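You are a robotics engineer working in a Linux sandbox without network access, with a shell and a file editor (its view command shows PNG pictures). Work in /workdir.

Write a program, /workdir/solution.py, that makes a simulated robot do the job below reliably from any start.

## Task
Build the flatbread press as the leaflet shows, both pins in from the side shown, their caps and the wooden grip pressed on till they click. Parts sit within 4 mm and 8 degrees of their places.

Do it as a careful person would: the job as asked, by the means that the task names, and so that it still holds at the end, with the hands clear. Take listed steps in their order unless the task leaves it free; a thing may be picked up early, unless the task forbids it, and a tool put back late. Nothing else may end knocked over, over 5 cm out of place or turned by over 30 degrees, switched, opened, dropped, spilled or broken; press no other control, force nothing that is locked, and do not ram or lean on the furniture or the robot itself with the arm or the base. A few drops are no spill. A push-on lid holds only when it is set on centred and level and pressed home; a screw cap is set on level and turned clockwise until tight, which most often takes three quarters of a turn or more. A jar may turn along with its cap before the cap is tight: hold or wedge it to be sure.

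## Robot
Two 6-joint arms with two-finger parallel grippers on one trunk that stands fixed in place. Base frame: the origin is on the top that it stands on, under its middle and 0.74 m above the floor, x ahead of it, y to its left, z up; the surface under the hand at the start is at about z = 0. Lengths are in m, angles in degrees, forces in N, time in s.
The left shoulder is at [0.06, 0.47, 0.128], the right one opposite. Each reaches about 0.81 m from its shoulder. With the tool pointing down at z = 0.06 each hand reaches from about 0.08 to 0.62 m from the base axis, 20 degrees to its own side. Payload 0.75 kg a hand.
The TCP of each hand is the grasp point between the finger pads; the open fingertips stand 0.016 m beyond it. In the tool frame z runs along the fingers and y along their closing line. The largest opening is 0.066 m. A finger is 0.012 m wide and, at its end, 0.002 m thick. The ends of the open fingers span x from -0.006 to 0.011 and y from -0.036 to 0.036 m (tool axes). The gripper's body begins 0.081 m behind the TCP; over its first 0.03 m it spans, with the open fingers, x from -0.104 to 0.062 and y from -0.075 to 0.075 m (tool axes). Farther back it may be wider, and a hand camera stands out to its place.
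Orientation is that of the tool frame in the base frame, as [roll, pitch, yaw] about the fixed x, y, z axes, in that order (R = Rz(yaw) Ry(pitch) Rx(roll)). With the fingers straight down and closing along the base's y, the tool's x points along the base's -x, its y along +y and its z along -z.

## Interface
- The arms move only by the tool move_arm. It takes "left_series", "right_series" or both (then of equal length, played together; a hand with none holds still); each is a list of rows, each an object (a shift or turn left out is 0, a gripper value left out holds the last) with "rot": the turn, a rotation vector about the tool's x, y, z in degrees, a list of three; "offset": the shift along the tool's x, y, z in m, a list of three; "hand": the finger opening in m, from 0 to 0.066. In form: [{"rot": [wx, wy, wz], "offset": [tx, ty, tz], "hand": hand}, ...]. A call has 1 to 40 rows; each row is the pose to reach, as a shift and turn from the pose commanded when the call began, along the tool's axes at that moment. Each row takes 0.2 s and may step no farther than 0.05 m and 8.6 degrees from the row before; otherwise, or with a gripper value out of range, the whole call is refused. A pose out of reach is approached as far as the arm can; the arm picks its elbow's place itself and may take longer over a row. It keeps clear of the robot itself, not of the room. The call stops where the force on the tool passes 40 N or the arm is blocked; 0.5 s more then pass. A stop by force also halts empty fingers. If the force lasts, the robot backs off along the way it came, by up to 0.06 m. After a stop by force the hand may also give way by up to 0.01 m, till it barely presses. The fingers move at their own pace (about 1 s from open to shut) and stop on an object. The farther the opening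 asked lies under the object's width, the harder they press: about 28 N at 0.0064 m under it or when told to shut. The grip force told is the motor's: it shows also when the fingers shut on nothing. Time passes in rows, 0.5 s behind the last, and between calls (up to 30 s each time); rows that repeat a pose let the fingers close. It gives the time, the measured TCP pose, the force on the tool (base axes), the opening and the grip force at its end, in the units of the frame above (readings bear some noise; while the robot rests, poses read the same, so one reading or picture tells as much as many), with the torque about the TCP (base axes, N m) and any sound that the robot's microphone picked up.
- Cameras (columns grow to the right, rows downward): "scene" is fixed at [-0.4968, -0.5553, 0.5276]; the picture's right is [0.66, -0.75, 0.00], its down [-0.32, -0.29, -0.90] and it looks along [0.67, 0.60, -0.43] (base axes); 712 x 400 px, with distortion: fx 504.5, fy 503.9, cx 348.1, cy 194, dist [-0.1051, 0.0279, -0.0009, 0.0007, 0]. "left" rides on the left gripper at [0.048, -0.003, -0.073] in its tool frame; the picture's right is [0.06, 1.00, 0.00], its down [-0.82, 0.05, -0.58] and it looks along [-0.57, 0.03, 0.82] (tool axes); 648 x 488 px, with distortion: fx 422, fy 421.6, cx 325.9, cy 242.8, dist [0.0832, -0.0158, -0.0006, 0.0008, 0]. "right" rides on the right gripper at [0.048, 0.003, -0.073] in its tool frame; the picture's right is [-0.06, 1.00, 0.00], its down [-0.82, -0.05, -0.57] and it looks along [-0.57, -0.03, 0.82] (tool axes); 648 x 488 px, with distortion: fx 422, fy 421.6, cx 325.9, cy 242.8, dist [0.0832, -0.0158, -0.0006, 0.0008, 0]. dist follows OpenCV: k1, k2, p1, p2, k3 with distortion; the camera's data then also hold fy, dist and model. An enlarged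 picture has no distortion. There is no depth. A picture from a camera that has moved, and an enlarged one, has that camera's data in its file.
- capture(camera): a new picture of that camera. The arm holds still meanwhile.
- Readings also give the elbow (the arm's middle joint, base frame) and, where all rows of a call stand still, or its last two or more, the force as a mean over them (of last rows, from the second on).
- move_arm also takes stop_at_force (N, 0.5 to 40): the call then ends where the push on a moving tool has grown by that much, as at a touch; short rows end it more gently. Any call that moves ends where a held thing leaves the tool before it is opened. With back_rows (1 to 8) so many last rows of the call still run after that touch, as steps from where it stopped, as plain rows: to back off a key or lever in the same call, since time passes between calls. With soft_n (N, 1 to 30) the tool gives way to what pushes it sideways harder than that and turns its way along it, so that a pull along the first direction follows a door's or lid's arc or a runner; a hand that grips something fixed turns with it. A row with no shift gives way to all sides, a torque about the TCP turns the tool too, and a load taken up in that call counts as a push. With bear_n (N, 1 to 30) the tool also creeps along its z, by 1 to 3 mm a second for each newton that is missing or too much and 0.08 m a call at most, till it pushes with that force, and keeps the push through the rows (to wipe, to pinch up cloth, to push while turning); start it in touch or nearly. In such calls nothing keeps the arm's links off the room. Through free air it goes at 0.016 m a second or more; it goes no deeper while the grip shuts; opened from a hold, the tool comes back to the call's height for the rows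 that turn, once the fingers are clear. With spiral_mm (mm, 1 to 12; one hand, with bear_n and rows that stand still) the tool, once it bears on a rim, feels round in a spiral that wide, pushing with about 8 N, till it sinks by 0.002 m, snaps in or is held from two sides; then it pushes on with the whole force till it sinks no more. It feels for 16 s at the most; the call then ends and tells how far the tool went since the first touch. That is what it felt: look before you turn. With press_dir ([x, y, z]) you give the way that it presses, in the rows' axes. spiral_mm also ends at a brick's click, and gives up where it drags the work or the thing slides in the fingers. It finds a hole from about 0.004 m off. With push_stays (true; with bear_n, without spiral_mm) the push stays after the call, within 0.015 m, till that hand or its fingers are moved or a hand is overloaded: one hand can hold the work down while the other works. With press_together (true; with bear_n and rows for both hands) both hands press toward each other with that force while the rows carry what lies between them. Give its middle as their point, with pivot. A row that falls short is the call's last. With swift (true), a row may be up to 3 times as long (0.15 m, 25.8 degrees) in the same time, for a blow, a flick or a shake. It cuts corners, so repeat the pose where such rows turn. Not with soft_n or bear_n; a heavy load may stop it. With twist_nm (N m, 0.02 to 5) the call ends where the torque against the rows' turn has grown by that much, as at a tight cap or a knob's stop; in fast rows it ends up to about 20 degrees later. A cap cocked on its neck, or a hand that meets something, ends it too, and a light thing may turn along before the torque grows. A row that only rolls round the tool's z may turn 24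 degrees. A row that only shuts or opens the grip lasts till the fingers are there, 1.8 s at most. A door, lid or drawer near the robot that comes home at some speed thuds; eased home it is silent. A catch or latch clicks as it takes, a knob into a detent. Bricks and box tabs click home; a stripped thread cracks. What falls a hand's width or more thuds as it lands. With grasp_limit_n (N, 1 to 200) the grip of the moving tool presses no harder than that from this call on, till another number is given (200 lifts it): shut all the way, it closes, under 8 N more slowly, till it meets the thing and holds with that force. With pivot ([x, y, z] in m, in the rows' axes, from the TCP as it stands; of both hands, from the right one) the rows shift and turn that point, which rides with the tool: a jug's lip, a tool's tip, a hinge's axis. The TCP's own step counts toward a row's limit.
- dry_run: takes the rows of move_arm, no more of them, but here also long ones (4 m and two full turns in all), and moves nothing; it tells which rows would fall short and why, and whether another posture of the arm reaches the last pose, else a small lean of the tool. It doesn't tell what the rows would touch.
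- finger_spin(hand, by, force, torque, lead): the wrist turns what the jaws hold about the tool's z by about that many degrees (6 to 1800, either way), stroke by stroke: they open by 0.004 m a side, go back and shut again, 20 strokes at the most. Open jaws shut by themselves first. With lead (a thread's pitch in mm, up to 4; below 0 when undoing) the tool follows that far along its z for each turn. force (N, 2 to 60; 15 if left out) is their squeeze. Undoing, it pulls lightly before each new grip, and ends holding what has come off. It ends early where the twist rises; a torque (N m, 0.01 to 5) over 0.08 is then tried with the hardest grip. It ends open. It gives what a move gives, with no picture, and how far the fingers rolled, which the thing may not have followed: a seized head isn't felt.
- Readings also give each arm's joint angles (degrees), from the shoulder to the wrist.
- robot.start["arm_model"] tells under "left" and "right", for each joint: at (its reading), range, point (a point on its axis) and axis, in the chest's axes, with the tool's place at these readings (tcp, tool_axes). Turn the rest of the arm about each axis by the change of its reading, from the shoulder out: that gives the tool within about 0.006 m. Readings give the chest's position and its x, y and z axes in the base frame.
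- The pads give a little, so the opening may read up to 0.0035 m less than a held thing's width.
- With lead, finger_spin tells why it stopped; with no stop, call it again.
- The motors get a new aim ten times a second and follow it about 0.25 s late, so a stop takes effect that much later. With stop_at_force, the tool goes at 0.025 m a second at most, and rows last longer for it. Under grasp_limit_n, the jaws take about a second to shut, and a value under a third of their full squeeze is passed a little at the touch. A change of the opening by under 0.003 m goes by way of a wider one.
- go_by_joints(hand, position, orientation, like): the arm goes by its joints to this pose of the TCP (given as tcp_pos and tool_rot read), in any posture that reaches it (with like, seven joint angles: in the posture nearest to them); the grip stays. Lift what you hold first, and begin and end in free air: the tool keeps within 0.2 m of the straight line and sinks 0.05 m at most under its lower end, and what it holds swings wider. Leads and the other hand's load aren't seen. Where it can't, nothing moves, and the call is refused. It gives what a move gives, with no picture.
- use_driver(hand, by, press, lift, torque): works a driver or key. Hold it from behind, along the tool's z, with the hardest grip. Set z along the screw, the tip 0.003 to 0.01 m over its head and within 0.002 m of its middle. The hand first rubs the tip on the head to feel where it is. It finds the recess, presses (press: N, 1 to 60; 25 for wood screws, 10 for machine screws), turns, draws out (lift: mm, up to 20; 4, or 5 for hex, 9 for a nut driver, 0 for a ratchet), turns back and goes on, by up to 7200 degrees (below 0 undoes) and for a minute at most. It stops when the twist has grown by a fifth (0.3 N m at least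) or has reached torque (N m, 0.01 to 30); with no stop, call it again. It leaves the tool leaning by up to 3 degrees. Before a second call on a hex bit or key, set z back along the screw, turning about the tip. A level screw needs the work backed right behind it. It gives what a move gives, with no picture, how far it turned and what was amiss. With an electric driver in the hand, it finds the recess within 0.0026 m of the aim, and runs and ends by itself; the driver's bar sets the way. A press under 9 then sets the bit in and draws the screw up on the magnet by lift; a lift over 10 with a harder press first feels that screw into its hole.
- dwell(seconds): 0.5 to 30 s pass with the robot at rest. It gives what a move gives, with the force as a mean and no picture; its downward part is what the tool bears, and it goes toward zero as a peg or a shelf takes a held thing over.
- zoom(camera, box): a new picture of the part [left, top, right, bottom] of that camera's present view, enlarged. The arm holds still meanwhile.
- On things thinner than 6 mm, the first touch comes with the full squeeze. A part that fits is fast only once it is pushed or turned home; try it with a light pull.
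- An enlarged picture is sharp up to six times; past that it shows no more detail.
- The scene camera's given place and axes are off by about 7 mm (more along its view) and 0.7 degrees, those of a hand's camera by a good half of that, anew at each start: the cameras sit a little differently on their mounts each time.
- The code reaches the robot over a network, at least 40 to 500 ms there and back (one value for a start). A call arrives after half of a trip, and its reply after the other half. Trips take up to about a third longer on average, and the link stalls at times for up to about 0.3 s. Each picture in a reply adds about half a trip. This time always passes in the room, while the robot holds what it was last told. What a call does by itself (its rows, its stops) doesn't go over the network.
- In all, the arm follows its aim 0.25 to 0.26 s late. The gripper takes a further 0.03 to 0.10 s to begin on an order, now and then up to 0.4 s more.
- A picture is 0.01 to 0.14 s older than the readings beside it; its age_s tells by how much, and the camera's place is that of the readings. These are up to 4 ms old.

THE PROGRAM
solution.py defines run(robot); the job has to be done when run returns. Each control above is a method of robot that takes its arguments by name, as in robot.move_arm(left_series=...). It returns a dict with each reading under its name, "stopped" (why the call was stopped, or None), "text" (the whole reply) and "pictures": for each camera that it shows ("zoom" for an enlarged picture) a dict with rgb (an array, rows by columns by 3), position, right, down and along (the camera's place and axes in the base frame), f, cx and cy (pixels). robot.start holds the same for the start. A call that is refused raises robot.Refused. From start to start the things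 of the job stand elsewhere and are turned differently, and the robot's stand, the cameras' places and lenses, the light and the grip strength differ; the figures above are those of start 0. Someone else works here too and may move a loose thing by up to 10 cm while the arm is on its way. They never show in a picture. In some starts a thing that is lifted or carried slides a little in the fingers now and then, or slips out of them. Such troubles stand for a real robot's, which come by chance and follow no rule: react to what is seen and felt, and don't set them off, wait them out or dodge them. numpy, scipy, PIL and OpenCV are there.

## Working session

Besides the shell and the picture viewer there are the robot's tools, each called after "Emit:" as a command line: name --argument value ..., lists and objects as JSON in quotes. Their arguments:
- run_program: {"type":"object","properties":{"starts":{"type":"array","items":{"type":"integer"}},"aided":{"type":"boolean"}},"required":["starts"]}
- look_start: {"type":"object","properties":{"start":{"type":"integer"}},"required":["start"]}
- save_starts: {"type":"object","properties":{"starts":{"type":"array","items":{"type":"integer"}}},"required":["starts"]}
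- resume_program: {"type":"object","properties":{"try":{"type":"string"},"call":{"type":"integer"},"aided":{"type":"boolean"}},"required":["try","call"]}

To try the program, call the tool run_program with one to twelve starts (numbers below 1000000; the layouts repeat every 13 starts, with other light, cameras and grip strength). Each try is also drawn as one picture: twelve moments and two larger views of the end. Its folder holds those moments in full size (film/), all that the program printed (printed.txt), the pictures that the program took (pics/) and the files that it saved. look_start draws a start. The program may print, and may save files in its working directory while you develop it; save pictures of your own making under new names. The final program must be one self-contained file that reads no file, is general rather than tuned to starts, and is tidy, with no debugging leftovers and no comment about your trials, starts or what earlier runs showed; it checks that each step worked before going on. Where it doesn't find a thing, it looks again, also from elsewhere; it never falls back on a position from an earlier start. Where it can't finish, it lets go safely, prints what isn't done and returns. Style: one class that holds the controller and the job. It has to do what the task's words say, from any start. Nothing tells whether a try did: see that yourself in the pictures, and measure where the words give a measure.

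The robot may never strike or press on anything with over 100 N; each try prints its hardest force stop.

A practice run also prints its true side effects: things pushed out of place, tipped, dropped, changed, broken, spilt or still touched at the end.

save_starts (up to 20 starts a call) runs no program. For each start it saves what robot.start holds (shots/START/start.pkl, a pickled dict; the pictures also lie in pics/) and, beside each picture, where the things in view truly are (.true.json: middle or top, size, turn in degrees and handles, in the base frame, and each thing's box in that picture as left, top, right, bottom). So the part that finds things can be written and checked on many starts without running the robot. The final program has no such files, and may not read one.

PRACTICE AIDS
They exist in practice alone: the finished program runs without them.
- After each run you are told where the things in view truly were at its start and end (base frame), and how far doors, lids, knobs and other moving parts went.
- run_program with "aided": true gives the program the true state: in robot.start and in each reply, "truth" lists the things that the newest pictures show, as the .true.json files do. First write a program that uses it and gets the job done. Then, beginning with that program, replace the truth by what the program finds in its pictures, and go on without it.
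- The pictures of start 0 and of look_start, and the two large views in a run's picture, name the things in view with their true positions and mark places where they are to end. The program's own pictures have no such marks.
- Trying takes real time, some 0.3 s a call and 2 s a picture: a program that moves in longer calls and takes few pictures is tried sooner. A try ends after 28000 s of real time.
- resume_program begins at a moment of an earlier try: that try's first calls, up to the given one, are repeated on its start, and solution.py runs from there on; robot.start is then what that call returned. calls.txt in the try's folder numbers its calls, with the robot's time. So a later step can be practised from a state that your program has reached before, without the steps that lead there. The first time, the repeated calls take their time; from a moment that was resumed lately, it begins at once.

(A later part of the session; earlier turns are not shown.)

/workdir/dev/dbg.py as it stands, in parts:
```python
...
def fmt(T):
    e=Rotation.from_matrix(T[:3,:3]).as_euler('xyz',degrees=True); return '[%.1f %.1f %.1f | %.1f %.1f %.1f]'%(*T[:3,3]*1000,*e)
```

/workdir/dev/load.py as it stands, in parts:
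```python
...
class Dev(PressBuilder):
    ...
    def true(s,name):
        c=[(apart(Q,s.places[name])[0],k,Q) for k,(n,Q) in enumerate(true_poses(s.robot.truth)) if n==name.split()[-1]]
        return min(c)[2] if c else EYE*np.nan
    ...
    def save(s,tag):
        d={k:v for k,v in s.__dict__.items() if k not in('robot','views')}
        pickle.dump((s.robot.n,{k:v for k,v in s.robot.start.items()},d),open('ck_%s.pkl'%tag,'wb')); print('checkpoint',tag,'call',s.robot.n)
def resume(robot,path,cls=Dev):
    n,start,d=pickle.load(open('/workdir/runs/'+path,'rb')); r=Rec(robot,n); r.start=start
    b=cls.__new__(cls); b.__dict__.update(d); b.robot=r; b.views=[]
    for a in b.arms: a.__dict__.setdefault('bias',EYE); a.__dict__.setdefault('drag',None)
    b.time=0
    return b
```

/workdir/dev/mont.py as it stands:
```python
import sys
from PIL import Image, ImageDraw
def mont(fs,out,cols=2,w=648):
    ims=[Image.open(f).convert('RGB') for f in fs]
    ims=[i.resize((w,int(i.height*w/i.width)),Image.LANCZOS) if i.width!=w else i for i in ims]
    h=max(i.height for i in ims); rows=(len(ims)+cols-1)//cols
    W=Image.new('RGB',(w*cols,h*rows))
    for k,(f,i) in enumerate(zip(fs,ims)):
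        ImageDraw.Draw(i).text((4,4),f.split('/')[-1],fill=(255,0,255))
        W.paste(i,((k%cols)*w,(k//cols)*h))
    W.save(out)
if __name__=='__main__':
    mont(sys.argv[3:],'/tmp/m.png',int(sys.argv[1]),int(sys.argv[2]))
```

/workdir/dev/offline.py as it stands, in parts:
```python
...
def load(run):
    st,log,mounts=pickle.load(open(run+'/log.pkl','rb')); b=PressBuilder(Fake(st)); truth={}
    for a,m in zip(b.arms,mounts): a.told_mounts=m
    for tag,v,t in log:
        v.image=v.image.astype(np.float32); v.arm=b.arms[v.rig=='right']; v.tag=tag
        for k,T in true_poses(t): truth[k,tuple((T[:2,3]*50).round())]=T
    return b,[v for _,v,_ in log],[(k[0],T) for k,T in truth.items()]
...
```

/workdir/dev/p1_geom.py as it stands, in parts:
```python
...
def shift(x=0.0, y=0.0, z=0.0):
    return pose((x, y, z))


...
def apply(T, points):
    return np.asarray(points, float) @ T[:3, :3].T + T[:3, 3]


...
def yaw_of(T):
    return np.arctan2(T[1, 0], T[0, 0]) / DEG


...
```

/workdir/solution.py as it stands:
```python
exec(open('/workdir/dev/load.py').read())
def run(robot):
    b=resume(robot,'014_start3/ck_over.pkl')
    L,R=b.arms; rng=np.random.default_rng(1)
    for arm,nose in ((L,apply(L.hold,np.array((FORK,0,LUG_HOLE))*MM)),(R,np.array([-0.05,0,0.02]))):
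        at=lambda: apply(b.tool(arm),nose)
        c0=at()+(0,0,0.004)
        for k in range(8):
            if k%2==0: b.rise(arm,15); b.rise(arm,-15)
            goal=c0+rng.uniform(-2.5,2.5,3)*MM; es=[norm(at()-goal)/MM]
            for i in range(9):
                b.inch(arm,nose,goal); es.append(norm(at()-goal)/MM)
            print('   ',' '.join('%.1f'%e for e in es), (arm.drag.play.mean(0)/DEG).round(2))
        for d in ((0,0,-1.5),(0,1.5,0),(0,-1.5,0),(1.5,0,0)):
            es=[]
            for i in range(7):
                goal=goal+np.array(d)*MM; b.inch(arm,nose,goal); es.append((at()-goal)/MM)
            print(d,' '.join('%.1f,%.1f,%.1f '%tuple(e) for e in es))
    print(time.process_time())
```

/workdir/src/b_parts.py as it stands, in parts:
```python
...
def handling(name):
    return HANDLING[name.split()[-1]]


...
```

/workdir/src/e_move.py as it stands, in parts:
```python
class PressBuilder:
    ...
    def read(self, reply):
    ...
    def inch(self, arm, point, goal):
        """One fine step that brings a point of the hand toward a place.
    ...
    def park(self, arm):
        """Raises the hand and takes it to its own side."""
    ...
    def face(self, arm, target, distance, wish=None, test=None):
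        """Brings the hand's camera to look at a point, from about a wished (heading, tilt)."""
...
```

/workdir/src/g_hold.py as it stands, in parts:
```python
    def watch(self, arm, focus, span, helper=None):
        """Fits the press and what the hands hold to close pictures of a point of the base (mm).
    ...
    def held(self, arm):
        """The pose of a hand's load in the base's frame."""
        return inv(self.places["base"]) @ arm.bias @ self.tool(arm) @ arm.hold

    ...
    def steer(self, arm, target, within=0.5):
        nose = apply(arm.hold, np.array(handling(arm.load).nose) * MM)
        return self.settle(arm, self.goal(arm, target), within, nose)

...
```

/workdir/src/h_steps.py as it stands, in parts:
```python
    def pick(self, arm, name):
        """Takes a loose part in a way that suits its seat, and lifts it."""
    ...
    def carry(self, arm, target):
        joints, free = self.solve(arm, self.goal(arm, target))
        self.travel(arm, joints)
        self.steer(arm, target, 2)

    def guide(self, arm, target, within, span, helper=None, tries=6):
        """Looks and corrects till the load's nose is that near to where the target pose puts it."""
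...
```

View /workdir/start0/pics/000_scene.png

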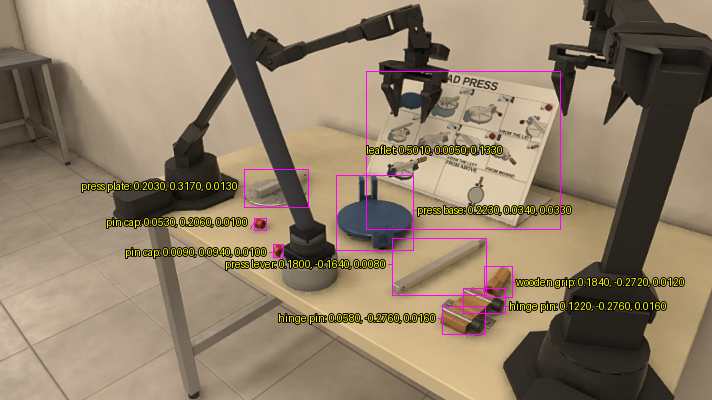

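```bash
cd /workdir; cat dev/dbg.py; ls runs/014_start3 runs/012_start3 runs/023_start3; cat runs/014_start3/solution.py 2>/dev/null; cat runs/014_start3/printed.txt | head -60; cat runs/012_start3/solution.py 2>/dev/null
```

```text
import pickle,json,time,sys,os
np.set_printoptions(suppress=True,linewidth=200,precision=3)
def draw(view,poses,up=1):
    im=cv2.resize((255*(np.clip(view.image,0,255)/255)**0.75).astype(np.uint8),None,fx=up,fy=up,interpolation=cv2.INTER_CUBIC)
    cam=inv(poses[view.rig]@view.mount); cols=[(0,255,0),(255,0,255),(0,255,255),(255,255,0),(255,128,0)]; k=0
    for body in view.bodies:
        n,f,m=body
        if m is not None: continue
        e=outline(f,view,cam@poses[n],[(b[1],cam@poses[b[0]],b[2] or 0.0003) for b in view.bodies if b is not body],most=400)
        for p in e.pixels:
            cv2.circle(im,tuple(int(round(c*16)) for c in (p+0.5)*up-0.5),12,cols[k%5],-1,cv2.LINE_AA,4)
        k+=1
    return im
def sheet(ims,cols,path='/tmp/m.png',w=None):
    if w: ims=[cv2.resize(i,(w,int(i.shape[0]*w/i.shape[1])),interpolation=cv2.INTER_AREA) for i in ims]
    h=max(i.shape[0] for i in ims); w=max(i.shape[1] for i in ims)
    W=np.zeros((h*((len(ims)+cols-1)//cols),w*cols,3),np.uint8)
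    for k,i in enumerate(ims): W[k//cols*h:k//cols*h+i.shape[0],k%cols*w:k%cols*w+i.shape[1]]=i
    cv2.imwrite(path,W[...,::-1])
def true_poses(things):
    out=[]
    for t in things or []:
        k={'press base':'base','press plate':'plate','press lever':'lever','hinge pin':'pin','pin cap':'cap','wooden grip':'grip','leaflet':'leaflet'}.get(t['name'])
        if not k: continue
        c=np.array(t['centre']); T=on_table(c[0],c[1],t['yaw']+(-90 if k in('cap','grip') else 90),c[2])
        out.append((k,T@{'base':shift(0,0,-33),'plate':shift(-15.4,0,-13),'lever':shift(-112.4),'pin':shift(-27),'leaflet':shift(-96,0,-133)}.get(k,EYE)))
    return out
def fmt(T):
    e=Rotation.from_matrix(T[:3,:3]).as_euler('xyz',degrees=True); return '[%.1f %.1f %.1f | %.1f %.1f %.1f]'%(*T[:3,3]*1000,*e)
runs/012_start3:
calls.txt
ck_site.pkl
film
film.png
ov
pics
printed.txt
solution.py

runs/014_start3:
calls.txt
ck_over.pkl
ck_plate.pkl
film
film.png
ov
pics
printed.txt
solution.py

runs/023_start3:
calls.txt
film
film.png
printed.txt
solution.py
exec(open('/workdir/dev/load.py').read())
def run(robot):
    b=resume(robot,'012_start3/ck_site.pkl')
    L,R=b.arms
    b.pick(L,'plate'); print(fmt(L.hold),L.width)
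    S=SEATS['plate']
    b.carry(L,shift(z=45)@S)
    b.face(R,apply(b.places['base'],(FORK*MM,0,0.045)),0.17,(yaw_of(b.places['base'])+90,20))
    b.save('over')
    b.guide(L,shift(z=40)@S,2,130,R)
    b.guide(L,shift(z=27)@S,0.6,80,R)
    b.guide(L,shift(z=15)@S,0.8,80,R)
    b.guide(L,shift(z=2)@S,0.6,80,R)
    b.guide(L,shift(z=-0.3)@S,0.6,80,R,2)
    b.release(L); b.mounted.append('plate')
    print(b.watch(L,(FORK,0,35),80,R)); print(fmt(inv(b.places['base']@S@shift(FORK))@b.places['plate']@shift(FORK)))
    b.save('plate')
[12.2 0.1 29.7 | -179.8 0.0 -179.8] 15.9
checkpoint over call 162
   guide 168 [-0.2 -0.5 -0.9 | 0.3 0.5 -0.1] [-2.6  8.4 -6.8] {'base': np.float64(0.87), 'plate': np.float64(0.9)} true [-0.4 -1.3 -0.0 | 0.0 0.0 -0.0]
   guide 176 [-1.1 0.2 2.0 | -1.0 0.6 0.2] [-2.7 10.4 -6.6] {'base': np.float64(0.93), 'plate': np.float64(0.76)} true [-1.4 -0.2 2.0 | 0.0 0.0 -0.0]
   guide 184 [1.2 0.6 -0.5 | 0.5 0.1 -0.3] [ 4.6 -9.7 -4.3] {'base': np.float64(0.78), 'plate': np.float64(0.8)} true [0.6 0.7 -1.0 | 0.0 0.0 -0.0]
   guide 192 [0.1 0.4 1.6 | -0.7 -0.3 0.4] [-3.2  9.1 -4.1] {'base': np.float64(0.81), 'plate': np.float64(0.78)} true [-0.4 1.2 1.0 | 0.0 0.0 1.0]
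   guide 200 [-0.4 -0.2 -0.3 | -1.6 -0.1 -0.1] [ 3.2 -7.5 -3.3] {'base': np.float64(0.81), 'plate': np.float64(0.72)} true [-1.4 1.2 -2.0 | 0.0 0.0 1.0]
   guide 208 [-1.1 -0.2 -0.5 | 1.4 -0.9 0.3] [ 3.  -8.2 -7.2] {'base': np.float64(0.8), 'plate': np.float64(0.82)} true [-2.4 -0.2 -2.0 | 0.0 0.0 -0.0]
   guide 216 [-0.3 -0.6 1.4 | 0.2 0.2 -0.3] [-2.9 10.7 -4.4] {'base': np.float64(0.78), 'plate': np.float64(0.85)} true [-1.4 -1.2 1.0 | 0.0 0.0 -0.0]
   guide 224 [-0.7 -0.3 0.5 | 0.0 -0.1 -0.3] [ 2.9 -8.1 -6.2] {'base': np.float64(0.79), 'plate': np.float64(0.86)} true [-1.4 -1.2 0.0 | 0.0 0.0 -0.0]
   guide 232 [-0.6 -0.4 0.1 | -0.1 0.2 0.4] [ 1.1 -3.3 -0.7] {'base': np.float64(0.79), 'plate': np.float64(0.86)} true [-1.4 -0.8 0.0 | 0.0 0.0 1.0]
   guide 240 [0.2 -0.4 -0.6 | 0.2 0.1 -0.0] [ 4.1 -8.7 -6.3] {'base': np.float64(0.79), 'plate': np.float64(0.94)} true [-0.4 0.2 -1.0 | 0.0 0.0 1.0]
   guide 248 [-1.4 -0.3 0.3 | -0.2 0.3 0.1] [ 2.3 -7.6 -7.6] {'base': np.float64(0.8), 'plate': np.float64(0.94)} true [-2.4 -0.8 0.0 | 0.0 0.0 1.0]
   guide 256 [-1.8 -0.4 0.7 | -0.0 0.1 0.1] [-4.4  9.8 -4.5] {'base': np.float64(0.79), 'plate': np.float64(0.93)} true [-2.4 -0.8 0.0 | 0.0 0.0 1.0]
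   guide 264 [-1.1 -0.4 0.6 | 0.0 0.0 0.3] [ 0.  -0.8 -2.9] {'base': np.float64(0.79), 'plate': np.float64(0.94)} true [-2.4 -0.8 0.0 | 0.0 0.0 1.0]
   guide 272 [-0.4 -0.1 0.7 | -0.0 0.0 -0.4] [-2.2  6.4 -5.9] {'base': np.float64(0.79), 'plate': np.float64(0.93)} true [-1.4 0.2 0.0 | 0.0 0.0 1.0]
   guide 279 [-1.1 -0.4 -0.9 | -0.1 0.2 0.2] [ 0.1  2.5 -0.9] {'base': np.float64(0.79), 'plate': np.float64(0.94)} true [-2.4 -0.8 -1.0 | 0.0 0.0 1.0]
   guide 287 [-1.2 -0.4 0.7 | 0.1 0.3 0.4] [-6.1  8.9  6.8] {'base': np.float64(0.78), 'plate': np.float64(0.94)} true [-2.4 -0.8 0.3 | 0.0 0.0 1.0]
   guide 295 [-1.0 -0.4 0.6 | 0.2 0.3 0.2] [-7.4 13.6  9.6] {'base': np.float64(0.78), 'plate': np.float64(0.94)} true [-1.4 -0.8 0.3 | 0.0 0.0 1.0]
{'base': np.float64(0.8816312424399515), 'plate': np.float64(0.936842105263158), 'left': np.float64(0.0), 'right': np.float64(0.0)}
[-1.7 -0.5 0.3 | 0.0 -0.1 1.2]
checkpoint plate call 299
exec(open('/workdir/dev/load.py').read())
def run(robot):
    b=resume(robot,'010_start3/ck_survey.pkl')
    L,R=b.arms
    for arm,end,moves in((L,1,[(45,0),(0,40),(0,35),(-45,0)]),(R,-1,[(30,0),(-25,0)])):
        g=np.array([grasp((end*FORK,0,32 if end>0 else 48),h) for h in (0,180)])
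        ch=b.take(arm,'base',g,np.zeros(2)); print('took',ch is not None,arm.width,arm.force)
        if ch is None: return
        B=b.places['base']
        for t,d in moves:
            b.drag(arm,end,t,d); b.shoot(arm)
            print((t,d),'want',fmt(B@stroke(end,t,d)),'hand',fmt(b.tool(arm)@arm.hold),'true',fmt(b.true('base')),arm.force,arm.width)
            B=b.true('base')
        b.release(arm); b.shoot(arm); print(fmt(b.true('base')))
        b.inspect(arm,'base'); print(fmt(b.places['base']),fmt(b.true('base'))); b.park(arm)
    b.save('site')
```

```bash
cd /workdir; python3 -c "
import json
d=json.load(open('shots/3/pics/000_scene.true.json'))
print(json.dumps(d,indent=0)[:3000].replace('\n',' '))"; ls shots/3/pics; ls pics; df -h /workdir | tail -1
```

```text
{ "time_s": 0.0, "things": [ { "name": "press base", "centre": [ 0.191, -0.023, 0.033 ], "size": [ 0.16, 0.217, 0.066 ], "yaw": -96.0, "tilt": 0, "foot_top_z": [ 0.0, 0.066 ], "box": [ 357, 210, 458, 261 ] }, { "name": "press plate", "centre": [ 0.26, 0.329, 0.013 ], "size": [ 0.152, 0.182, 0.026 ], "yaw": -103.0, "tilt": 0, "foot_top_z": [ 0.0, 0.026 ], "box": [ 317, 176, 369, 201 ] }, { "name": "press lever", "centre": [ 0.124, -0.165, 0.008 ], "size": [ 0.016, 0.016, 0.246 ], "yaw": -100.0, "tilt": 90, "foot_top_z": [ 0.0, 0.016 ], "box": [ 370, 261, 493, 303 ] }, { "name": "hinge pin", "centre": [ 0.058, -0.276, 0.016 ], "size": [ 0.02, 0.02, 0.07 ], "yaw": 0.0, "tilt": 90, "foot_top_z": [ 0.004, 0.028 ], "box": [ 439, 305, 481, 335 ] }, { "name": "hinge pin", "centre": [ 0.122, -0.276, 0.016 ], "size": [ 0.02, 0.02, 0.07 ], "yaw": 0.0, "tilt": 90, "foot_top_z": [ 0.004, 0.028 ], "box": [ 468, 292, 509, 319 ] }, { "name": "wooden grip", "centre": [ 0.341, -0.208, 0.012 ], "size": [ 0.026, 0.026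, 0.068 ], "yaw": -97.0, "tilt": 90, "foot_top_z": [ -0.005, 0.029 ], "box": [ 515, 241, 550, 263 ] }, { "name": "pin cap", "centre": [ 0.03, 0.128, 0.01 ], "size": [ 0.021, 0.021, 0.018 ], "yaw": -42.0, "tilt": 90, "foot_top_z": [ -0.004, 0.023 ], "box": [ 294, 229, 303, 240 ] }, { "name": "pin cap", "centre": [ 0.147, 0.188, 0.01 ], "size": [ 0.021, 0.021, 0.018 ], "yaw": -20.0, "tilt": 90, "foot_top_z": [ -0.004, 0.023 ], "box": [ 327, 207, 335, 215 ] } ] }
000_left.json
000_left.png
000_left.true.json
000_right.json
000_right.png
000_right.true.json
000_scene.json
000_scene.png
000_scene.true.json
/dev/vda        252G  1.8G   80G   3% /
```

```bash
cd /workdir; cat > solution.py <<'EOF'
exec(open('/workdir/dev/load.py').read())
def run(robot):
    b=resume(robot,'014_start3/ck_plate.pkl')
    L,R=b.arms
    b.park(L)
    b.pick(R,'low pin'); print(fmt(R.hold),R.width)
    S=SEATS['low pin']
    b.carry(R,S@shift(-75))
    print(b.face(L,apply(b.places['base'],(FORK*MM,-0.02,0.04)),0.17,(yaw_of(b.places['base'])-90,20)))
    b.save('pin')
    b.guide(R,S@shift(-66),2,130,L)
    b.guide(R,S@shift(-57),0.6,80,L)
    for x in (-53,-50,-46,-43,-40,-35,-30,-25,-20,-15,-10,-5):
        print(x)
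        b.guide(R,S@shift(x),1.0,80,L,1)
    b.save('pin_in')
EOF
```

```text
(no output)
```

Emit:
resume_program --try "014_start3" --call 299 --aided true

```text
start 3: the program ran to its end; ended at 765 s after 225 calls; force stops 0; side effects: pr pin0 is still touched; picture: runs/024_start3/film.png
truly, at the start (base frame, m): press base middle [0.191, -0.023, 0.033], turned -96.0 degrees; press plate middle [0.26, 0.329, 0.013], turned -103.0 degrees; press lever middle [0.124, -0.165, 0.008], turned -100.0 degrees; hinge pin middle [0.058, -0.276, 0.016], turned 0.0 degrees; hinge pin middle [0.122, -0.276, 0.016], turned 0.0 degrees; wooden grip middle [0.341, -0.208, 0.012], turned -97.0 degrees; pin cap middle [0.03, 0.128, 0.01], turned -42.0 degrees; pin cap middle [0.147, 0.188, 0.01], turned -20.0 degrees
truly, at the end (base frame, m): press base middle [0.229, 0.035, 0.033], turned -71.0 degrees; press plate middle [0.246, 0.039, 0.033], turned -69.0 degrees; press lever middle [0.124, -0.165, 0.008], turned -100.0 degrees; hinge pin middle [0.327, 0.034, 0.036], turned 33.0 degrees; hinge pin middle [0.122, -0.276, 0.016], turned 0.0 degrees; wooden grip middle [0.341, -0.208, 0.012], turned -97.0 degrees; pin cap middle [0.03, 0.128, 0.01], turned -42.0 degrees; pin cap middle [0.147, 0.188, 0.01], turned -20.0 degrees; leaflet middle [0.512, 0.0, 0.133], turned -93.0 degrees
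pin': np.float64(0.89)} true [-2.0 8.9 -2.7 | 0.0 0.0 15.0]
   guide 386 [-0.4 -0.1 1.0 | -0.3 -1.1 0.5] [-4.5 -6.2 -1.4] {'base': np.float64(0.94), 'plate': np.float64(0.92), 'low pin': np.float64(0.89)} true [-2.7 11.2 -2.7 | 0.0 0.0 19.0]
-53
   guide 392 [-0.6 0.4 -0.8 | 0.2 1.1 0.1] [-4.2 -4.8  0.8] {'base': np.float64(0.94), 'plate': np.float64(0.91), 'low pin': np.float64(0.9)} true [-4.1 15.5 -2.7 | 0.0 0.0 25.0]
-50
   guide 404 [-4.3 -1.7 -6.3 | 0.5 6.8 -1.2] [ -1.4 -12.3   1.9] {'base': np.float64(0.94), 'plate': np.float64(0.9), 'low pin': np.float64(0.96)} true [-7.6 15.6 -2.7 | 0.0 0.0 27.0]
-46
   guide 416 [-8.8 -3.3 -5.4 | -0.4 5.7 -1.2] [ 3.8 -7.4 -5.3] {'base': np.float64(0.96), 'plate': np.float64(0.9), 'low pin': np.float64(0.96)} true [-10.9 12.4 -2.7 | 0.0 0.0 25.0]
-43
   guide 428 [-4.0 -4.3 -3.4 | -0.8 1.8 -3.4] [ 2.6 -7.9 -1.7] {'base': np.float64(0.48), 'plate': np.float64(0.52), 'low pin': np.float64(0.82)} true [-12.2 8.8 -3.7 | 0.0 0.0 16.0]
-40
   guide 440 [-7.3 -2.8 -2.0 | -0.1 2.1 -4.6] [11.8  1.8 -1.1] {'base': np.float64(0.56), 'plate': np.float64(0.57), 'low pin': np.float64(0.91)} true [-15.7 13.5 -2.7 | 0.0 0.0 21.0]
-35
   guide 452 [-10.4 -1.2 -2.7 | 0.1 0.6 -5.4] [ 8.7 -3.   0.3] {'base': np.float64(0.51), 'plate': np.float64(0.52), 'low pin': np.float64(0.89)} true [-21.2 13.2 -3.7 | 0.0 0.0 15.0]
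-30
   guide 464 [-1.4 2.0 -8.1 | -1.5 6.5 4.8] [ 4.4 -4.2 -1.8] {'base': np.float64(0.37), 'plate': np.float64(0.32), 'low pin': np.float64(0.91)} true [-27.2 22.8 -3.7 | 0.0 0.0 25.0]
-25
   guide 476 [-6.2 2.3 -7.3 | 2.3 3.2 -0.8] [-5.6 -8.6  0.6] {'base': np.float64(0.37), 'plate': np.float64(0.34), 'low pin': np.float64(0.9)} true [-28.3 17.8 -3.7 | 0.0 0.0 8.0]
-20
   guide 488 [-2.2 -3.2 -1.9 | 1.3 3.0 -3.5] [ 4.6 -2.2 -5.4] {'base': np.float64(0.33), 'plate': np.float64(0.33), 'low pin': np.float64(0.92)} true [-25.4 13.7 1.3 | 0.0 0.0 10.0]
-15
   guide 500 [-2.0 -1.3 -2.0 | -1.5 3.6 0.3] [6.6 1.  1.5] {'base': np.float64(0.36), 'plate': np.float64(0.36), 'low pin': np.float64(0.92)} true [-29.0 18.5 1.3 | 0.0 0.0 22.0]
-10
   guide 512 [-5.3 -4.8 -4.8 | 2.6 5.9 -3.6] [ 4.9 -6.6 -9.3] {'base': np.float64(0.45), 'plate': np.float64(0.45), 'low pin': np.float64(0.88)} true [-29.0 13.9 2.3 | 0.0 0.0 14.0]
-5
   guide 524 [-0.4 -4.6 -0.5 | 0.5 1.5 -1.0] [16.1  2.8 -2.1] {'base': np.float64(0.45), 'plate': np.float64(0.41), 'low pin': np.float64(0.86)} true [-28.0 12.9 1.3 | 0.0 0.0 14.0]
checkpoint pin_in call 524
```

```bash
cd /workdir; head -20 runs/024_start3/printed.txt | sed 's/np.float64//g'; ls runs/024_start3/ov; sed -n 298,345p runs/024_start3/calls.txt | cut -c1-120
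```

```text
[-1.5 0.0 12.2 | 179.9 -9.5 179.8] 18.4
True
checkpoint pin call 327
   guide 335 [3.3 -1.5 -4.8 | -0.1 3.3 -1.0] [-5.5 -6.4 -1.3] {'base': (0.91), 'plate': (0.88), 'low pin': (0.94)} true [1.8 9.5 -2.7 | 0.0 0.0 16.0]
   guide 340 [-0.9 -0.0 -0.6 | 0.1 0.1 -0.3] [ 7.2  8.9 -1.6] {'base': (0.86), 'plate': (0.84), 'low pin': (0.93)} true [-1.8 1.6 -0.7 | 0.0 0.0 1.0]
   guide 352 [-1.7 0.1 0.7 | -0.1 0.6 0.4] [ 4.   7.  -0.4] {'base': (0.95), 'plate': (0.91), 'low pin': (0.95)} true [-0.8 2.6 0.3 | 0.0 0.0 3.0]
   guide 360 [-0.2 0.7 0.7 | -0.4 -0.2 0.6] [-5.  -8.2  0.4] {'base': (0.95), 'plate': (0.91), 'low pin': (0.94)} true [0.2 2.6 -0.7 | 0.0 0.0 3.0]
   guide 363 [-0.6 -0.5 -0.8 | -0.3 0.5 0.5] [-6.3 -6.   1. ] {'base': (0.95), 'plate': (0.91), 'low pin': (0.96)} true [0.2 1.6 -0.7 | 0.0 0.0 3.0]
   guide 373 [0.0 0.5 0.6 | -0.3 0.0 0.8] [ 2.   1.9 -1.7] {'base': (0.94), 'plate': (0.92), 'low pin': (0.91)} true [-1.0 9.9 -1.7 | 0.0 0.0 15.0]
   guide 378 [-0.7 -0.1 0.8 | -0.4 -1.1 0.8] [ 5.   6.2 -1.1] {'base': (0.95), 'plate': (0.92), 'low pin': (0.89)} true [-2.0 8.9 -2.7 | 0.0 0.0 15.0]
   guide 386 [-0.4 -0.1 1.0 | -0.3 -1.1 0.5] [-4.5 -6.2 -1.4] {'base': (0.94), 'plate': (0.92), 'low pin': (0.89)} true [-2.7 11.2 -2.7 | 0.0 0.0 19.0]
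-53
   guide 392 [-0.6 0.4 -0.8 | 0.2 1.1 0.1] [-4.2 -4.8  0.8] {'base': (0.94), 'plate': (0.91), 'low pin': (0.9)} true [-4.1 15.5 -2.7 | 0.0 0.0 25.0]
-50
   guide 404 [-4.3 -1.7 -6.3 | 0.5 6.8 -1.2] [ -1.4 -12.3   1.9] {'base': (0.94), 'plate': (0.9), 'low pin': (0.96)} true [-7.6 15.6 -2.7 | 0.0 0.0 27.0]
-46
   guide 416 [-8.8 -3.3 -5.4 | -0.4 5.7 -1.2] [ 3.8 -7.4 -5.3] {'base': (0.96), 'plate': (0.9), 'low pin': (0.96)} true [-10.9 12.4 -2.7 | 0.0 0.0 25.0]
-43
   guide 428 [-4.0 -4.3 -3.4 | -0.8 1.8 -3.4] [ 2.6 -7.9 -1.7] {'base': (0.48), 'plate': (0.52), 'low pin': (0.82)} true [-12.2 8.8 -3.7 | 0.0 0.0 16.0]
-40
0302_low_pin.jpg
0306_low_pin.jpg
0335_watch.jpg
0340_watch.jpg
0352_watch.jpg
0360_watch.jpg
0363_watch.jpg
0373_watch.jpg
0378_watch.jpg
0386_watch.jpg
0392_watch.jpg
0404_watch.jpg
0416_watch.jpg
0428_watch.jpg
0440_watch.jpg
0452_watch.jpg
0464_watch.jpg
0476_watch.jpg
0488_watch.jpg
0500_watch.jpg
0512_watch.jpg
0524_watch.jpg
298 498.2 s zoom
299 498.8 s zoom
300 502.6 s move_arm
301 506.3 s move_arm
302 506.7 s zoom
303 509.4 s move_arm
304 510.5 s move_arm
305 511.6 s move_arm
306 512.1 s zoom
307 514.0 s move_arm
308 515.4 s move_arm
309 516.5 s move_arm
310 518.1 s move_arm
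311 519.2 s move_arm
312 520.3 s move_arm
313 521.4 s move_arm
314 522.6 s move_arm
315 523.8 s move_arm
316 524.9 s move_arm
317 526.0 s move_arm
318 527.2 s move_arm
319 528.4 s move_arm
320 529.9 s move_arm
321 532.3 s move_arm
322 534.1 s move_arm
323 538.8 s move_arm
324 540.2 s move_arm
325 541.3 s move_arm
326 544.7 s move_arm
327 546.7 s move_arm
328 548.2 s move_arm
329 549.4 s move_arm
330 550.6 s move_arm
331 552.0 s move_arm
332 553.2 s move_arm
333 554.3 s move_arm
334 554.7 s zoom
335 555.3 s zoom
336 557.3 s move_arm
337 558.5 s move_arm
338 559.6 s move_arm
339 560.0 s zoom
340 560.6 s zoom
341 562.5 s move_arm
342 563.6 s move_arm
343 564.8 s move_arm
344 565.9 s move_arm
345 567.0 s move_arm
```

View /workdir/runs/024_start3/film.png

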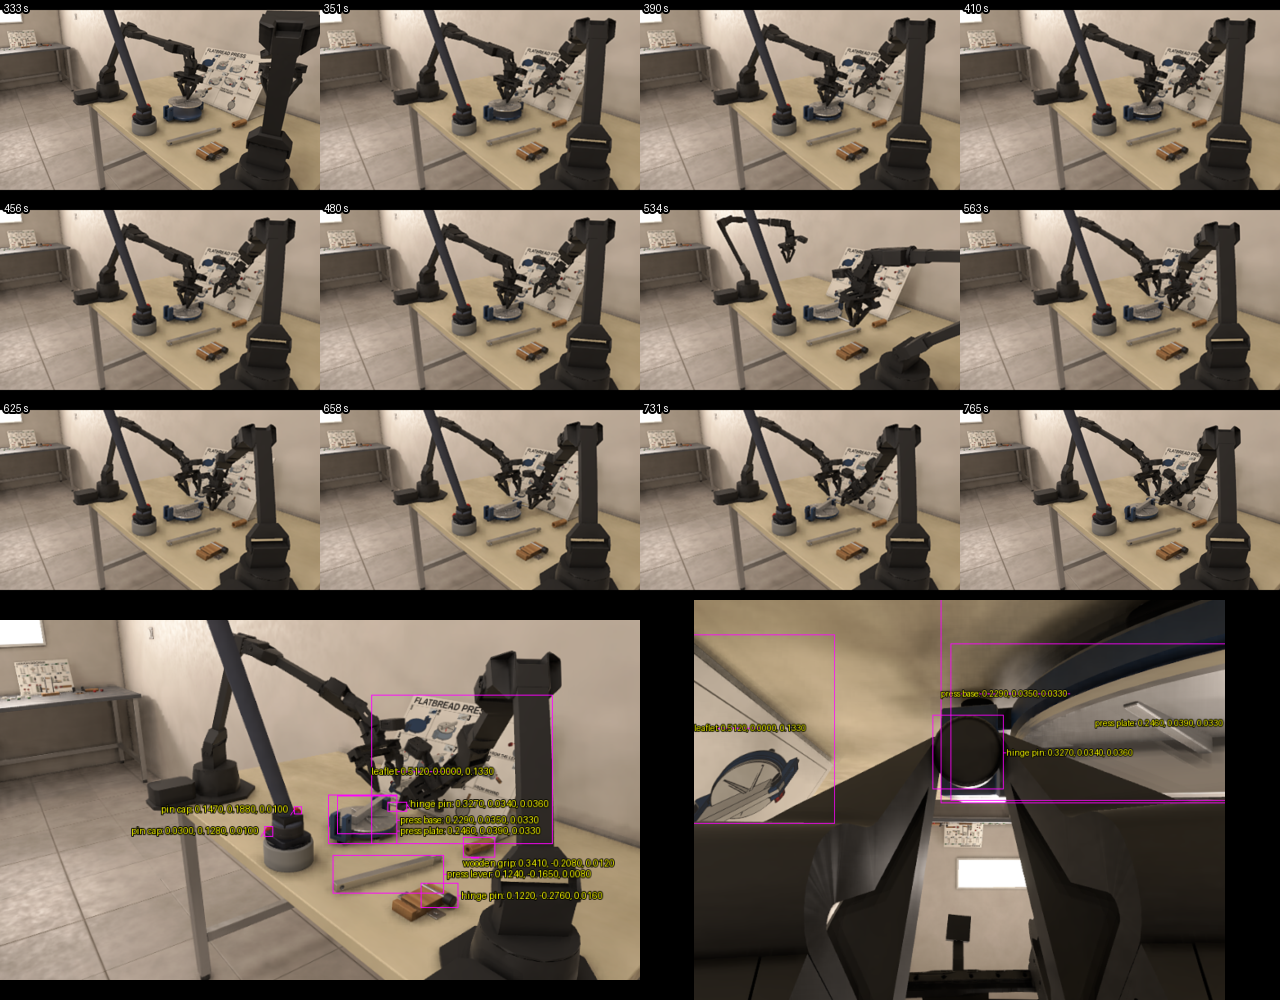

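```bash
cd /workdir; python3 dev/mont.py 1 1296 runs/024_start3/ov/0363_watch.jpg runs/024_start3/ov/0392_watch.jpg runs/024_start3/ov/0416_watch.jpg
```

```text
(no output)
```

View /tmp/m.png

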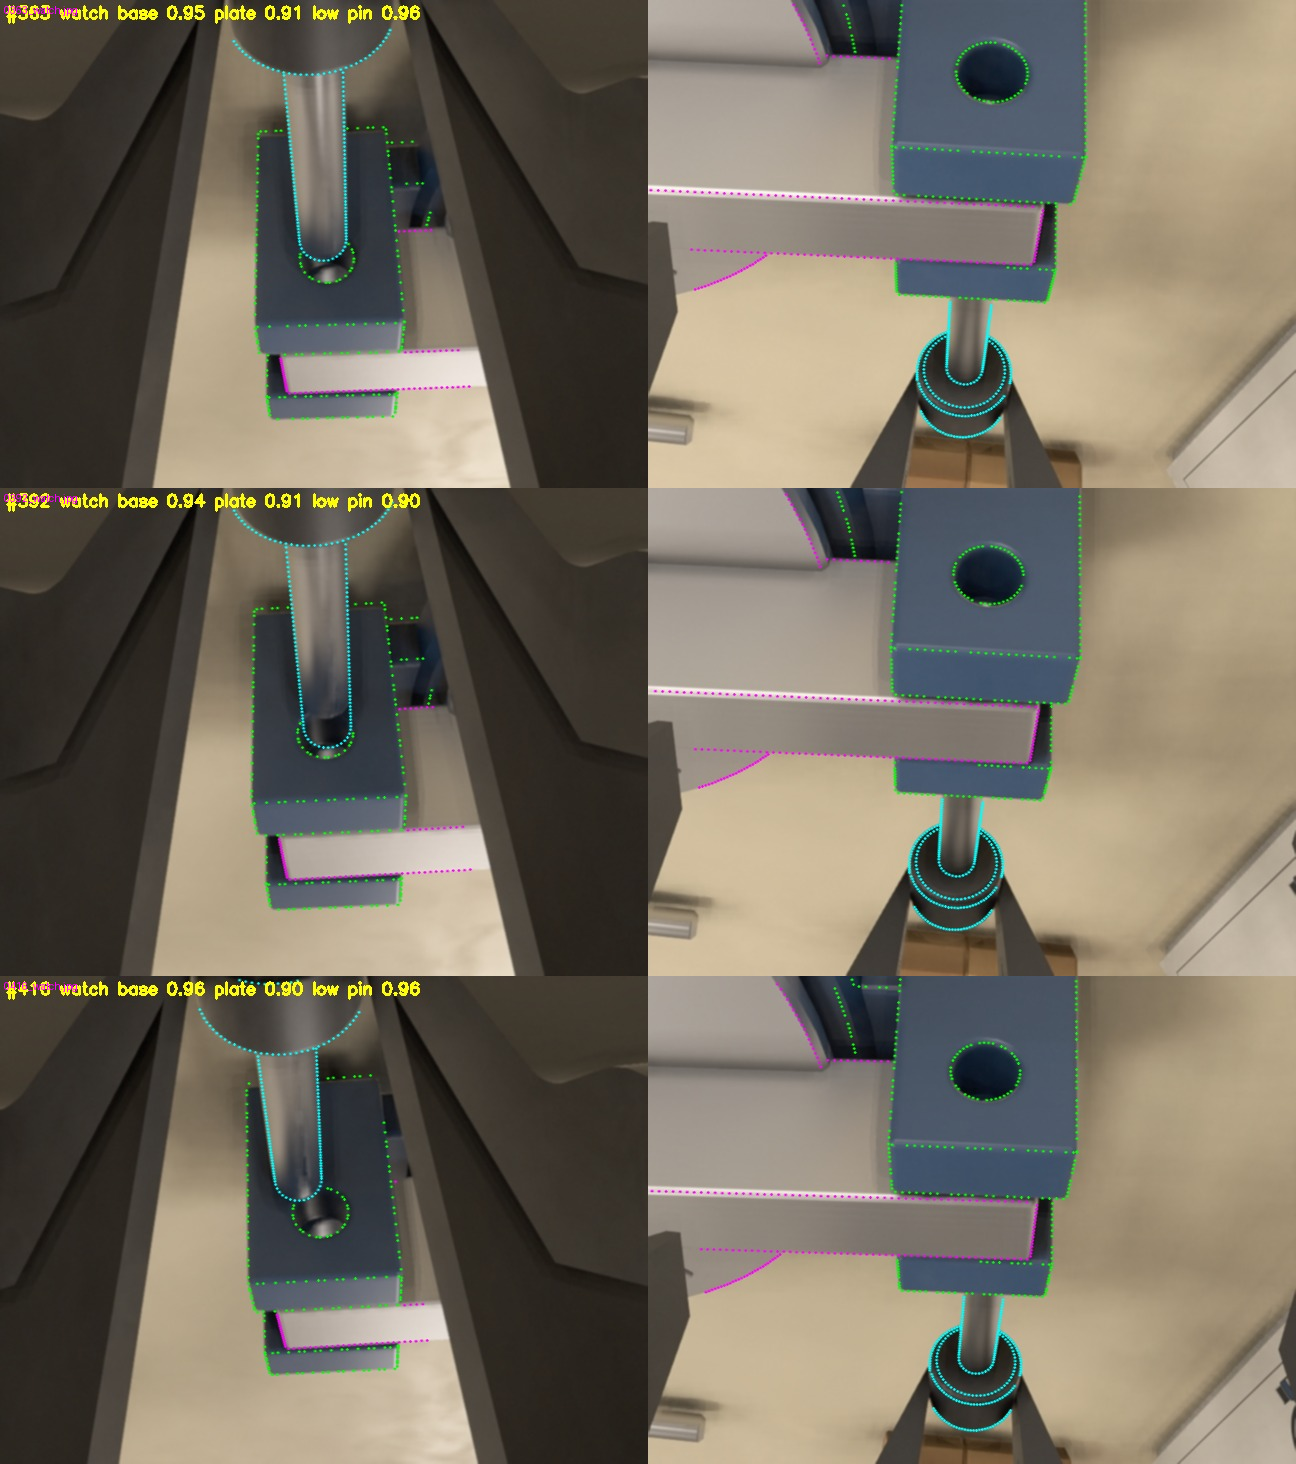

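```bash
cd /workdir; cat >> dev/load.py <<'EOF'
def show(b,arm,target,tag='',match=None):
    nose=shift(*handling(arm.load).nose); e=inv(target@nose)@b.held(arm)@nose
    print('  #%d %s'%(b.robot.n,tag),fmt(e),'F',(inv(b.places['base']@target)[:3,:3]@arm.force).round(1),('hold '+fmt(arm.hold)+' base '+fmt(b.places['base'])+' '+' '.join('%.2f'%v for v in match.values() if v)) if match else '')
    return e
EOF
cat > solution.py <<'EOF'
exec(open('/workdir/dev/load.py').read())
def run(robot):
    b=resume(robot,'024_start3/ck_pin.pkl')
    L,R=b.arms
    S=SEATS['low pin']; nose=np.array([PIN_TIP*MM,0,0])
    def look(span=80):
        m=b.watch(R,(FORK,-CHEEK,LOW_HOLE),span,L); return show(b,R,S,'look',m)
    def step(x):
        b.inch(R,apply(R.hold,nose),apply(b.places['base']@S@shift(x),nose)); return show(b,R,S,'step %g'%x)
    look(130)
    b.steer(R,S@shift(-70),2); look()
    for x in (-66,-63,-60,-58,-57): step(x)
    for k in range(6):
        e=look()
        if norm(e[1:3,3])<0.7*MM: break
        step(-56.5); step(-56)
    b.save('mouth')
    for x in (-52,-49,-46,-43,-40,-37,-33,-29,-25,-21,-17,-13):
        step(x); e=look()
        if e[0,3]/MM<x-5: break
EOF
```

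```text
(no output)
```

Emit:
resume_program --try "024_start3" --call 327 --aided true

```text
start 3: the program ran to its end; ended at 588 s after 45 calls; force stops 0; side effects: pr pin0 is still touched; picture: runs/025_start3/film.png
truly, at the start (base frame, m): press base middle [0.191, -0.023, 0.033], turned -96.0 degrees; press plate middle [0.26, 0.329, 0.013], turned -103.0 degrees; press lever middle [0.124, -0.165, 0.008], turned -100.0 degrees; hinge pin middle [0.058, -0.276, 0.016], turned 0.0 degrees; hinge pin middle [0.122, -0.276, 0.016], turned 0.0 degrees; wooden grip middle [0.341, -0.208, 0.012], turned -97.0 degrees; pin cap middle [0.03, 0.128, 0.01], turned -42.0 degrees; pin cap middle [0.147, 0.188, 0.01], turned -20.0 degrees
truly, at the end (base frame, m): press base middle [0.229, 0.013, 0.033], turned -89.0 degrees; press plate middle [0.244, 0.011, 0.035], turned -88.0 degrees; press lever middle [0.124, -0.165, 0.008], turned -100.0 degrees; hinge pin middle [0.327, -0.011, 0.032], turned -34.0 degrees; hinge pin middle [0.122, -0.276, 0.016], turned 0.0 degrees; wooden grip middle [0.341, -0.208, 0.012], turned -97.0 degrees; pin cap middle [0.03, 0.128, 0.01], turned -42.0 degrees; pin cap middle [0.147, 0.188, 0.01], turned -20.0 degrees; leaflet middle [0.512, 0.0, 0.133], turned -93.0 degrees
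 #340 step -52 [-52.3 0.1 -0.6 | -0.3 -0.7 -0.3] F [-9.1  4.2 -0.2] 
  #342 look [-52.6 0.2 1.0 | -0.4 -2.2 -0.2] F [-9.1  4.2 -0.2] hold [-0.5 -0.0 11.2 | 179.8 -12.9 -179.5] base [230.2 8.5 1.8 | -0.5 0.4 0.1] 0.93 0.91 0.95
  #343 step -49 [-49.7 0.2 1.0 | -0.4 -2.2 -0.3] F [-8.3  4.5 -0.1] 
  #345 look [-49.6 0.5 -0.1 | -0.4 -1.1 -0.3] F [-8.3  4.5 -0.1] hold [-1.0 0.1 11.7 | 179.7 -14.0 -179.5] base [230.2 9.1 1.4 | -0.4 0.4 0.1] 0.95 0.90 0.96
  #346 step -46 [-45.9 0.5 -0.4 | -0.4 -1.2 -0.3] F [-8.8  5.5  0.4] 
  #348 look [-46.1 0.3 0.2 | -0.5 -1.4 -0.3] F [-8.8  5.5  0.4] hold [-1.2 0.0 11.8 | 179.7 -13.7 -179.6] base [230.1 8.9 1.0 | -0.4 0.4 0.2] 0.95 0.90 0.96
  #349 step -43 [-43.2 0.2 0.5 | -0.5 -1.4 -0.3] F [-8.6  4.6 -0.7] 
  #351 look [-43.5 0.2 0.3 | -0.5 -1.4 -0.2] F [-8.6  4.6 -0.7] hold [-1.4 0.0 12.1 | 179.7 -13.6 -179.6] base [230.0 9.4 1.3 | -0.3 0.4 0.1] 0.95 0.89 0.96
  #352 step -40 [-40.1 0.5 0.3 | -0.5 -1.5 -0.3] F [-8.7  4.8  0.4] 
  #354 look [-40.4 0.6 0.2 | -0.5 -1.3 -0.2] F [-8.7  4.8  0.4] hold [-1.4 0.0 12.1 | 179.7 -13.8 -179.6] base [230.1 9.3 1.3 | -0.4 0.5 0.1] 0.97 0.90 0.94
  #355 step -37 [-38.5 0.2 -1.2 | -0.4 -1.1 -0.2] F [-11.    6.6   0.1] 
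  #357 look [-38.7 0.6 0.6 | -0.6 -3.0 0.3] F [-11.    6.6   0.1] hold [-1.5 0.1 12.1 | 179.8 -11.5 180.0] base [229.9 9.1 1.4 | -0.2 0.5 0.1] 0.95 0.85 0.96
  #358 step -33 [-33.1 0.5 0.7 | -0.8 -3.2 0.2] F [-9.9  4.9  1.7] 
  #360 look [-33.0 0.7 0.9 | -0.8 -3.4 0.4] F [-9.9  4.9  1.7] hold [-1.6 0.1 12.2 | 179.7 -11.3 179.9] base [230.1 9.1 1.4 | -0.3 0.5 0.1] 0.98 0.91 0.95
  #361 step -29 [-29.8 0.7 0.2 | -0.8 -3.4 0.4] F [-12.4   6.4   2.2] 
  #363 look [-29.9 0.7 1.3 | -0.9 -4.3 0.5] F [-12.4   6.5   2.2] hold [-2.0 0.1 12.6 | 179.7 -10.2 179.7] base [229.8 9.0 1.3 | -0.2 0.5 0.2] 0.96 0.89 0.95
  #364 step -25 [-24.7 0.0 1.1 | -1.0 -4.5 0.4] F [-11.7   5.8   2.4] 
  #366 look [-25.2 0.2 1.9 | -1.0 -5.1 0.5] F [-11.7   5.8   2.4] hold [-1.7 0.1 12.2 | 179.6 -9.5 179.7] base [229.9 8.7 1.2 | -0.1 0.4 0.2] 0.99 0.89 0.96
  #367 step -21 [-23.9 -0.4 0.2 | -0.9 -4.8 0.5] F [-16.5   8.9   6.3] 
  #369 look [-24.6 0.1 2.9 | -1.0 -6.8 1.1] F [-16.5   8.9   6.3] hold [-1.7 0.1 12.0 | 179.7 -7.2 179.2] base [230.1 8.7 0.8 | 0.0 0.4 0.2] 0.99 0.89 0.97
  #370 step -17 [-22.0 -0.9 0.5 | -0.7 -6.4 0.9] F [-21.5   9.5   9.1] 
  #372 look [-24.5 0.2 3.7 | -0.8 -8.5 1.9] F [-21.5   9.5   9.2] hold [-0.8 0.1 10.6 | 179.7 -4.9 178.3] base [230.0 9.2 1.0 | 0.1 0.3 0.1] 0.99 0.90 0.97
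```

```bash
cd /workdir; head -22 runs/025_start3/printed.txt; python3 dev/mont.py 1 1296 runs/025_start3/ov/0354_watch.jpg runs/025_start3/ov/0372_watch.jpg
```

```text
  #329 look [-73.3 -0.2 -5.9 | 0.2 4.8 -0.3] F [ 2.5 -0.9 -0.9] hold [-1.5 0.0 12.6 | 179.8 -14.2 -179.5] base [230.0 10.5 0.8 | -0.1 0.2 0.1] 0.83 0.86 0.94
  #332 look [-70.7 -0.9 -1.6 | -0.0 0.6 -0.5] F [ 9.2 -5.4 -1.6] hold [-0.3 0.1 10.7 | 179.7 -14.8 -179.4] base [230.2 8.6 1.7 | -0.5 0.3 0.1] 0.94 0.90 0.96
  #333 step -66 [-63.8 2.6 -0.6 | -0.5 -0.3 -0.6] F [ 4.1 -3.1  1.9] 
  #334 step -63 [-63.6 -1.6 2.2 | -0.2 -0.4 -0.5] F [-8.2  6.3  0.2] 
  #335 step -60 [-59.7 -1.4 1.4 | -0.8 -0.9 -0.3] F [ 0.6 -0.9  3.1] 
  #336 step -58 [-58.5 0.3 -0.3 | -0.8 -1.0 -0.3] F [ 0.9 -1.9  3.8] 
  #337 step -57 [-57.4 -0.4 -0.2 | -0.3 -0.5 -0.4] F [-7.9  5.4  0.4] 
  #339 look [-57.7 -0.4 -0.1 | -0.3 -0.7 -0.2] F [-7.9  5.4  0.4] hold [-0.4 0.0 11.1 | 179.7 -14.5 -179.5] base [230.0 8.5 1.5 | -0.5 0.4 0.1] 0.94 0.90 0.97
checkpoint mouth call 339
  #340 step -52 [-52.3 0.1 -0.6 | -0.3 -0.7 -0.3] F [-9.1  4.2 -0.2] 
  #342 look [-52.6 0.2 1.0 | -0.4 -2.2 -0.2] F [-9.1  4.2 -0.2] hold [-0.5 -0.0 11.2 | 179.8 -12.9 -179.5] base [230.2 8.5 1.8 | -0.5 0.4 0.1] 0.93 0.91 0.95
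  #343 step -49 [-49.7 0.2 1.0 | -0.4 -2.2 -0.3] F [-8.3  4.5 -0.1] 
  #345 look [-49.6 0.5 -0.1 | -0.4 -1.1 -0.3] F [-8.3  4.5 -0.1] hold [-1.0 0.1 11.7 | 179.7 -14.0 -179.5] base [230.2 9.1 1.4 | -0.4 0.4 0.1] 0.95 0.90 0.96
  #346 step -46 [-45.9 0.5 -0.4 | -0.4 -1.2 -0.3] F [-8.8  5.5  0.4] 
  #348 look [-46.1 0.3 0.2 | -0.5 -1.4 -0.3] F [-8.8  5.5  0.4] hold [-1.2 0.0 11.8 | 179.7 -13.7 -179.6] base [230.1 8.9 1.0 | -0.4 0.4 0.2] 0.95 0.90 0.96
  #349 step -43 [-43.2 0.2 0.5 | -0.5 -1.4 -0.3] F [-8.6  4.6 -0.7] 
  #351 look [-43.5 0.2 0.3 | -0.5 -1.4 -0.2] F [-8.6  4.6 -0.7] hold [-1.4 0.0 12.1 | 179.7 -13.6 -179.6] base [230.0 9.4 1.3 | -0.3 0.4 0.1] 0.95 0.89 0.96
  #352 step -40 [-40.1 0.5 0.3 | -0.5 -1.5 -0.3] F [-8.7  4.8  0.4] 
  #354 look [-40.4 0.6 0.2 | -0.5 -1.3 -0.2] F [-8.7  4.8  0.4] hold [-1.4 0.0 12.1 | 179.7 -13.8 -179.6] base [230.1 9.3 1.3 | -0.4 0.5 0.1] 0.97 0.90 0.94
  #355 step -37 [-38.5 0.2 -1.2 | -0.4 -1.1 -0.2] F [-11.    6.6   0.1] 
  #357 look [-38.7 0.6 0.6 | -0.6 -3.0 0.3] F [-11.    6.6   0.1] hold [-1.5 0.1 12.1 | 179.8 -11.5 180.0] base [229.9 9.1 1.4 | -0.2 0.5 0.1] 0.95 0.85 0.96
  #358 step -33 [-33.1 0.5 0.7 | -0.8 -3.2 0.2] F [-9.9  4.9  1.7] 
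```

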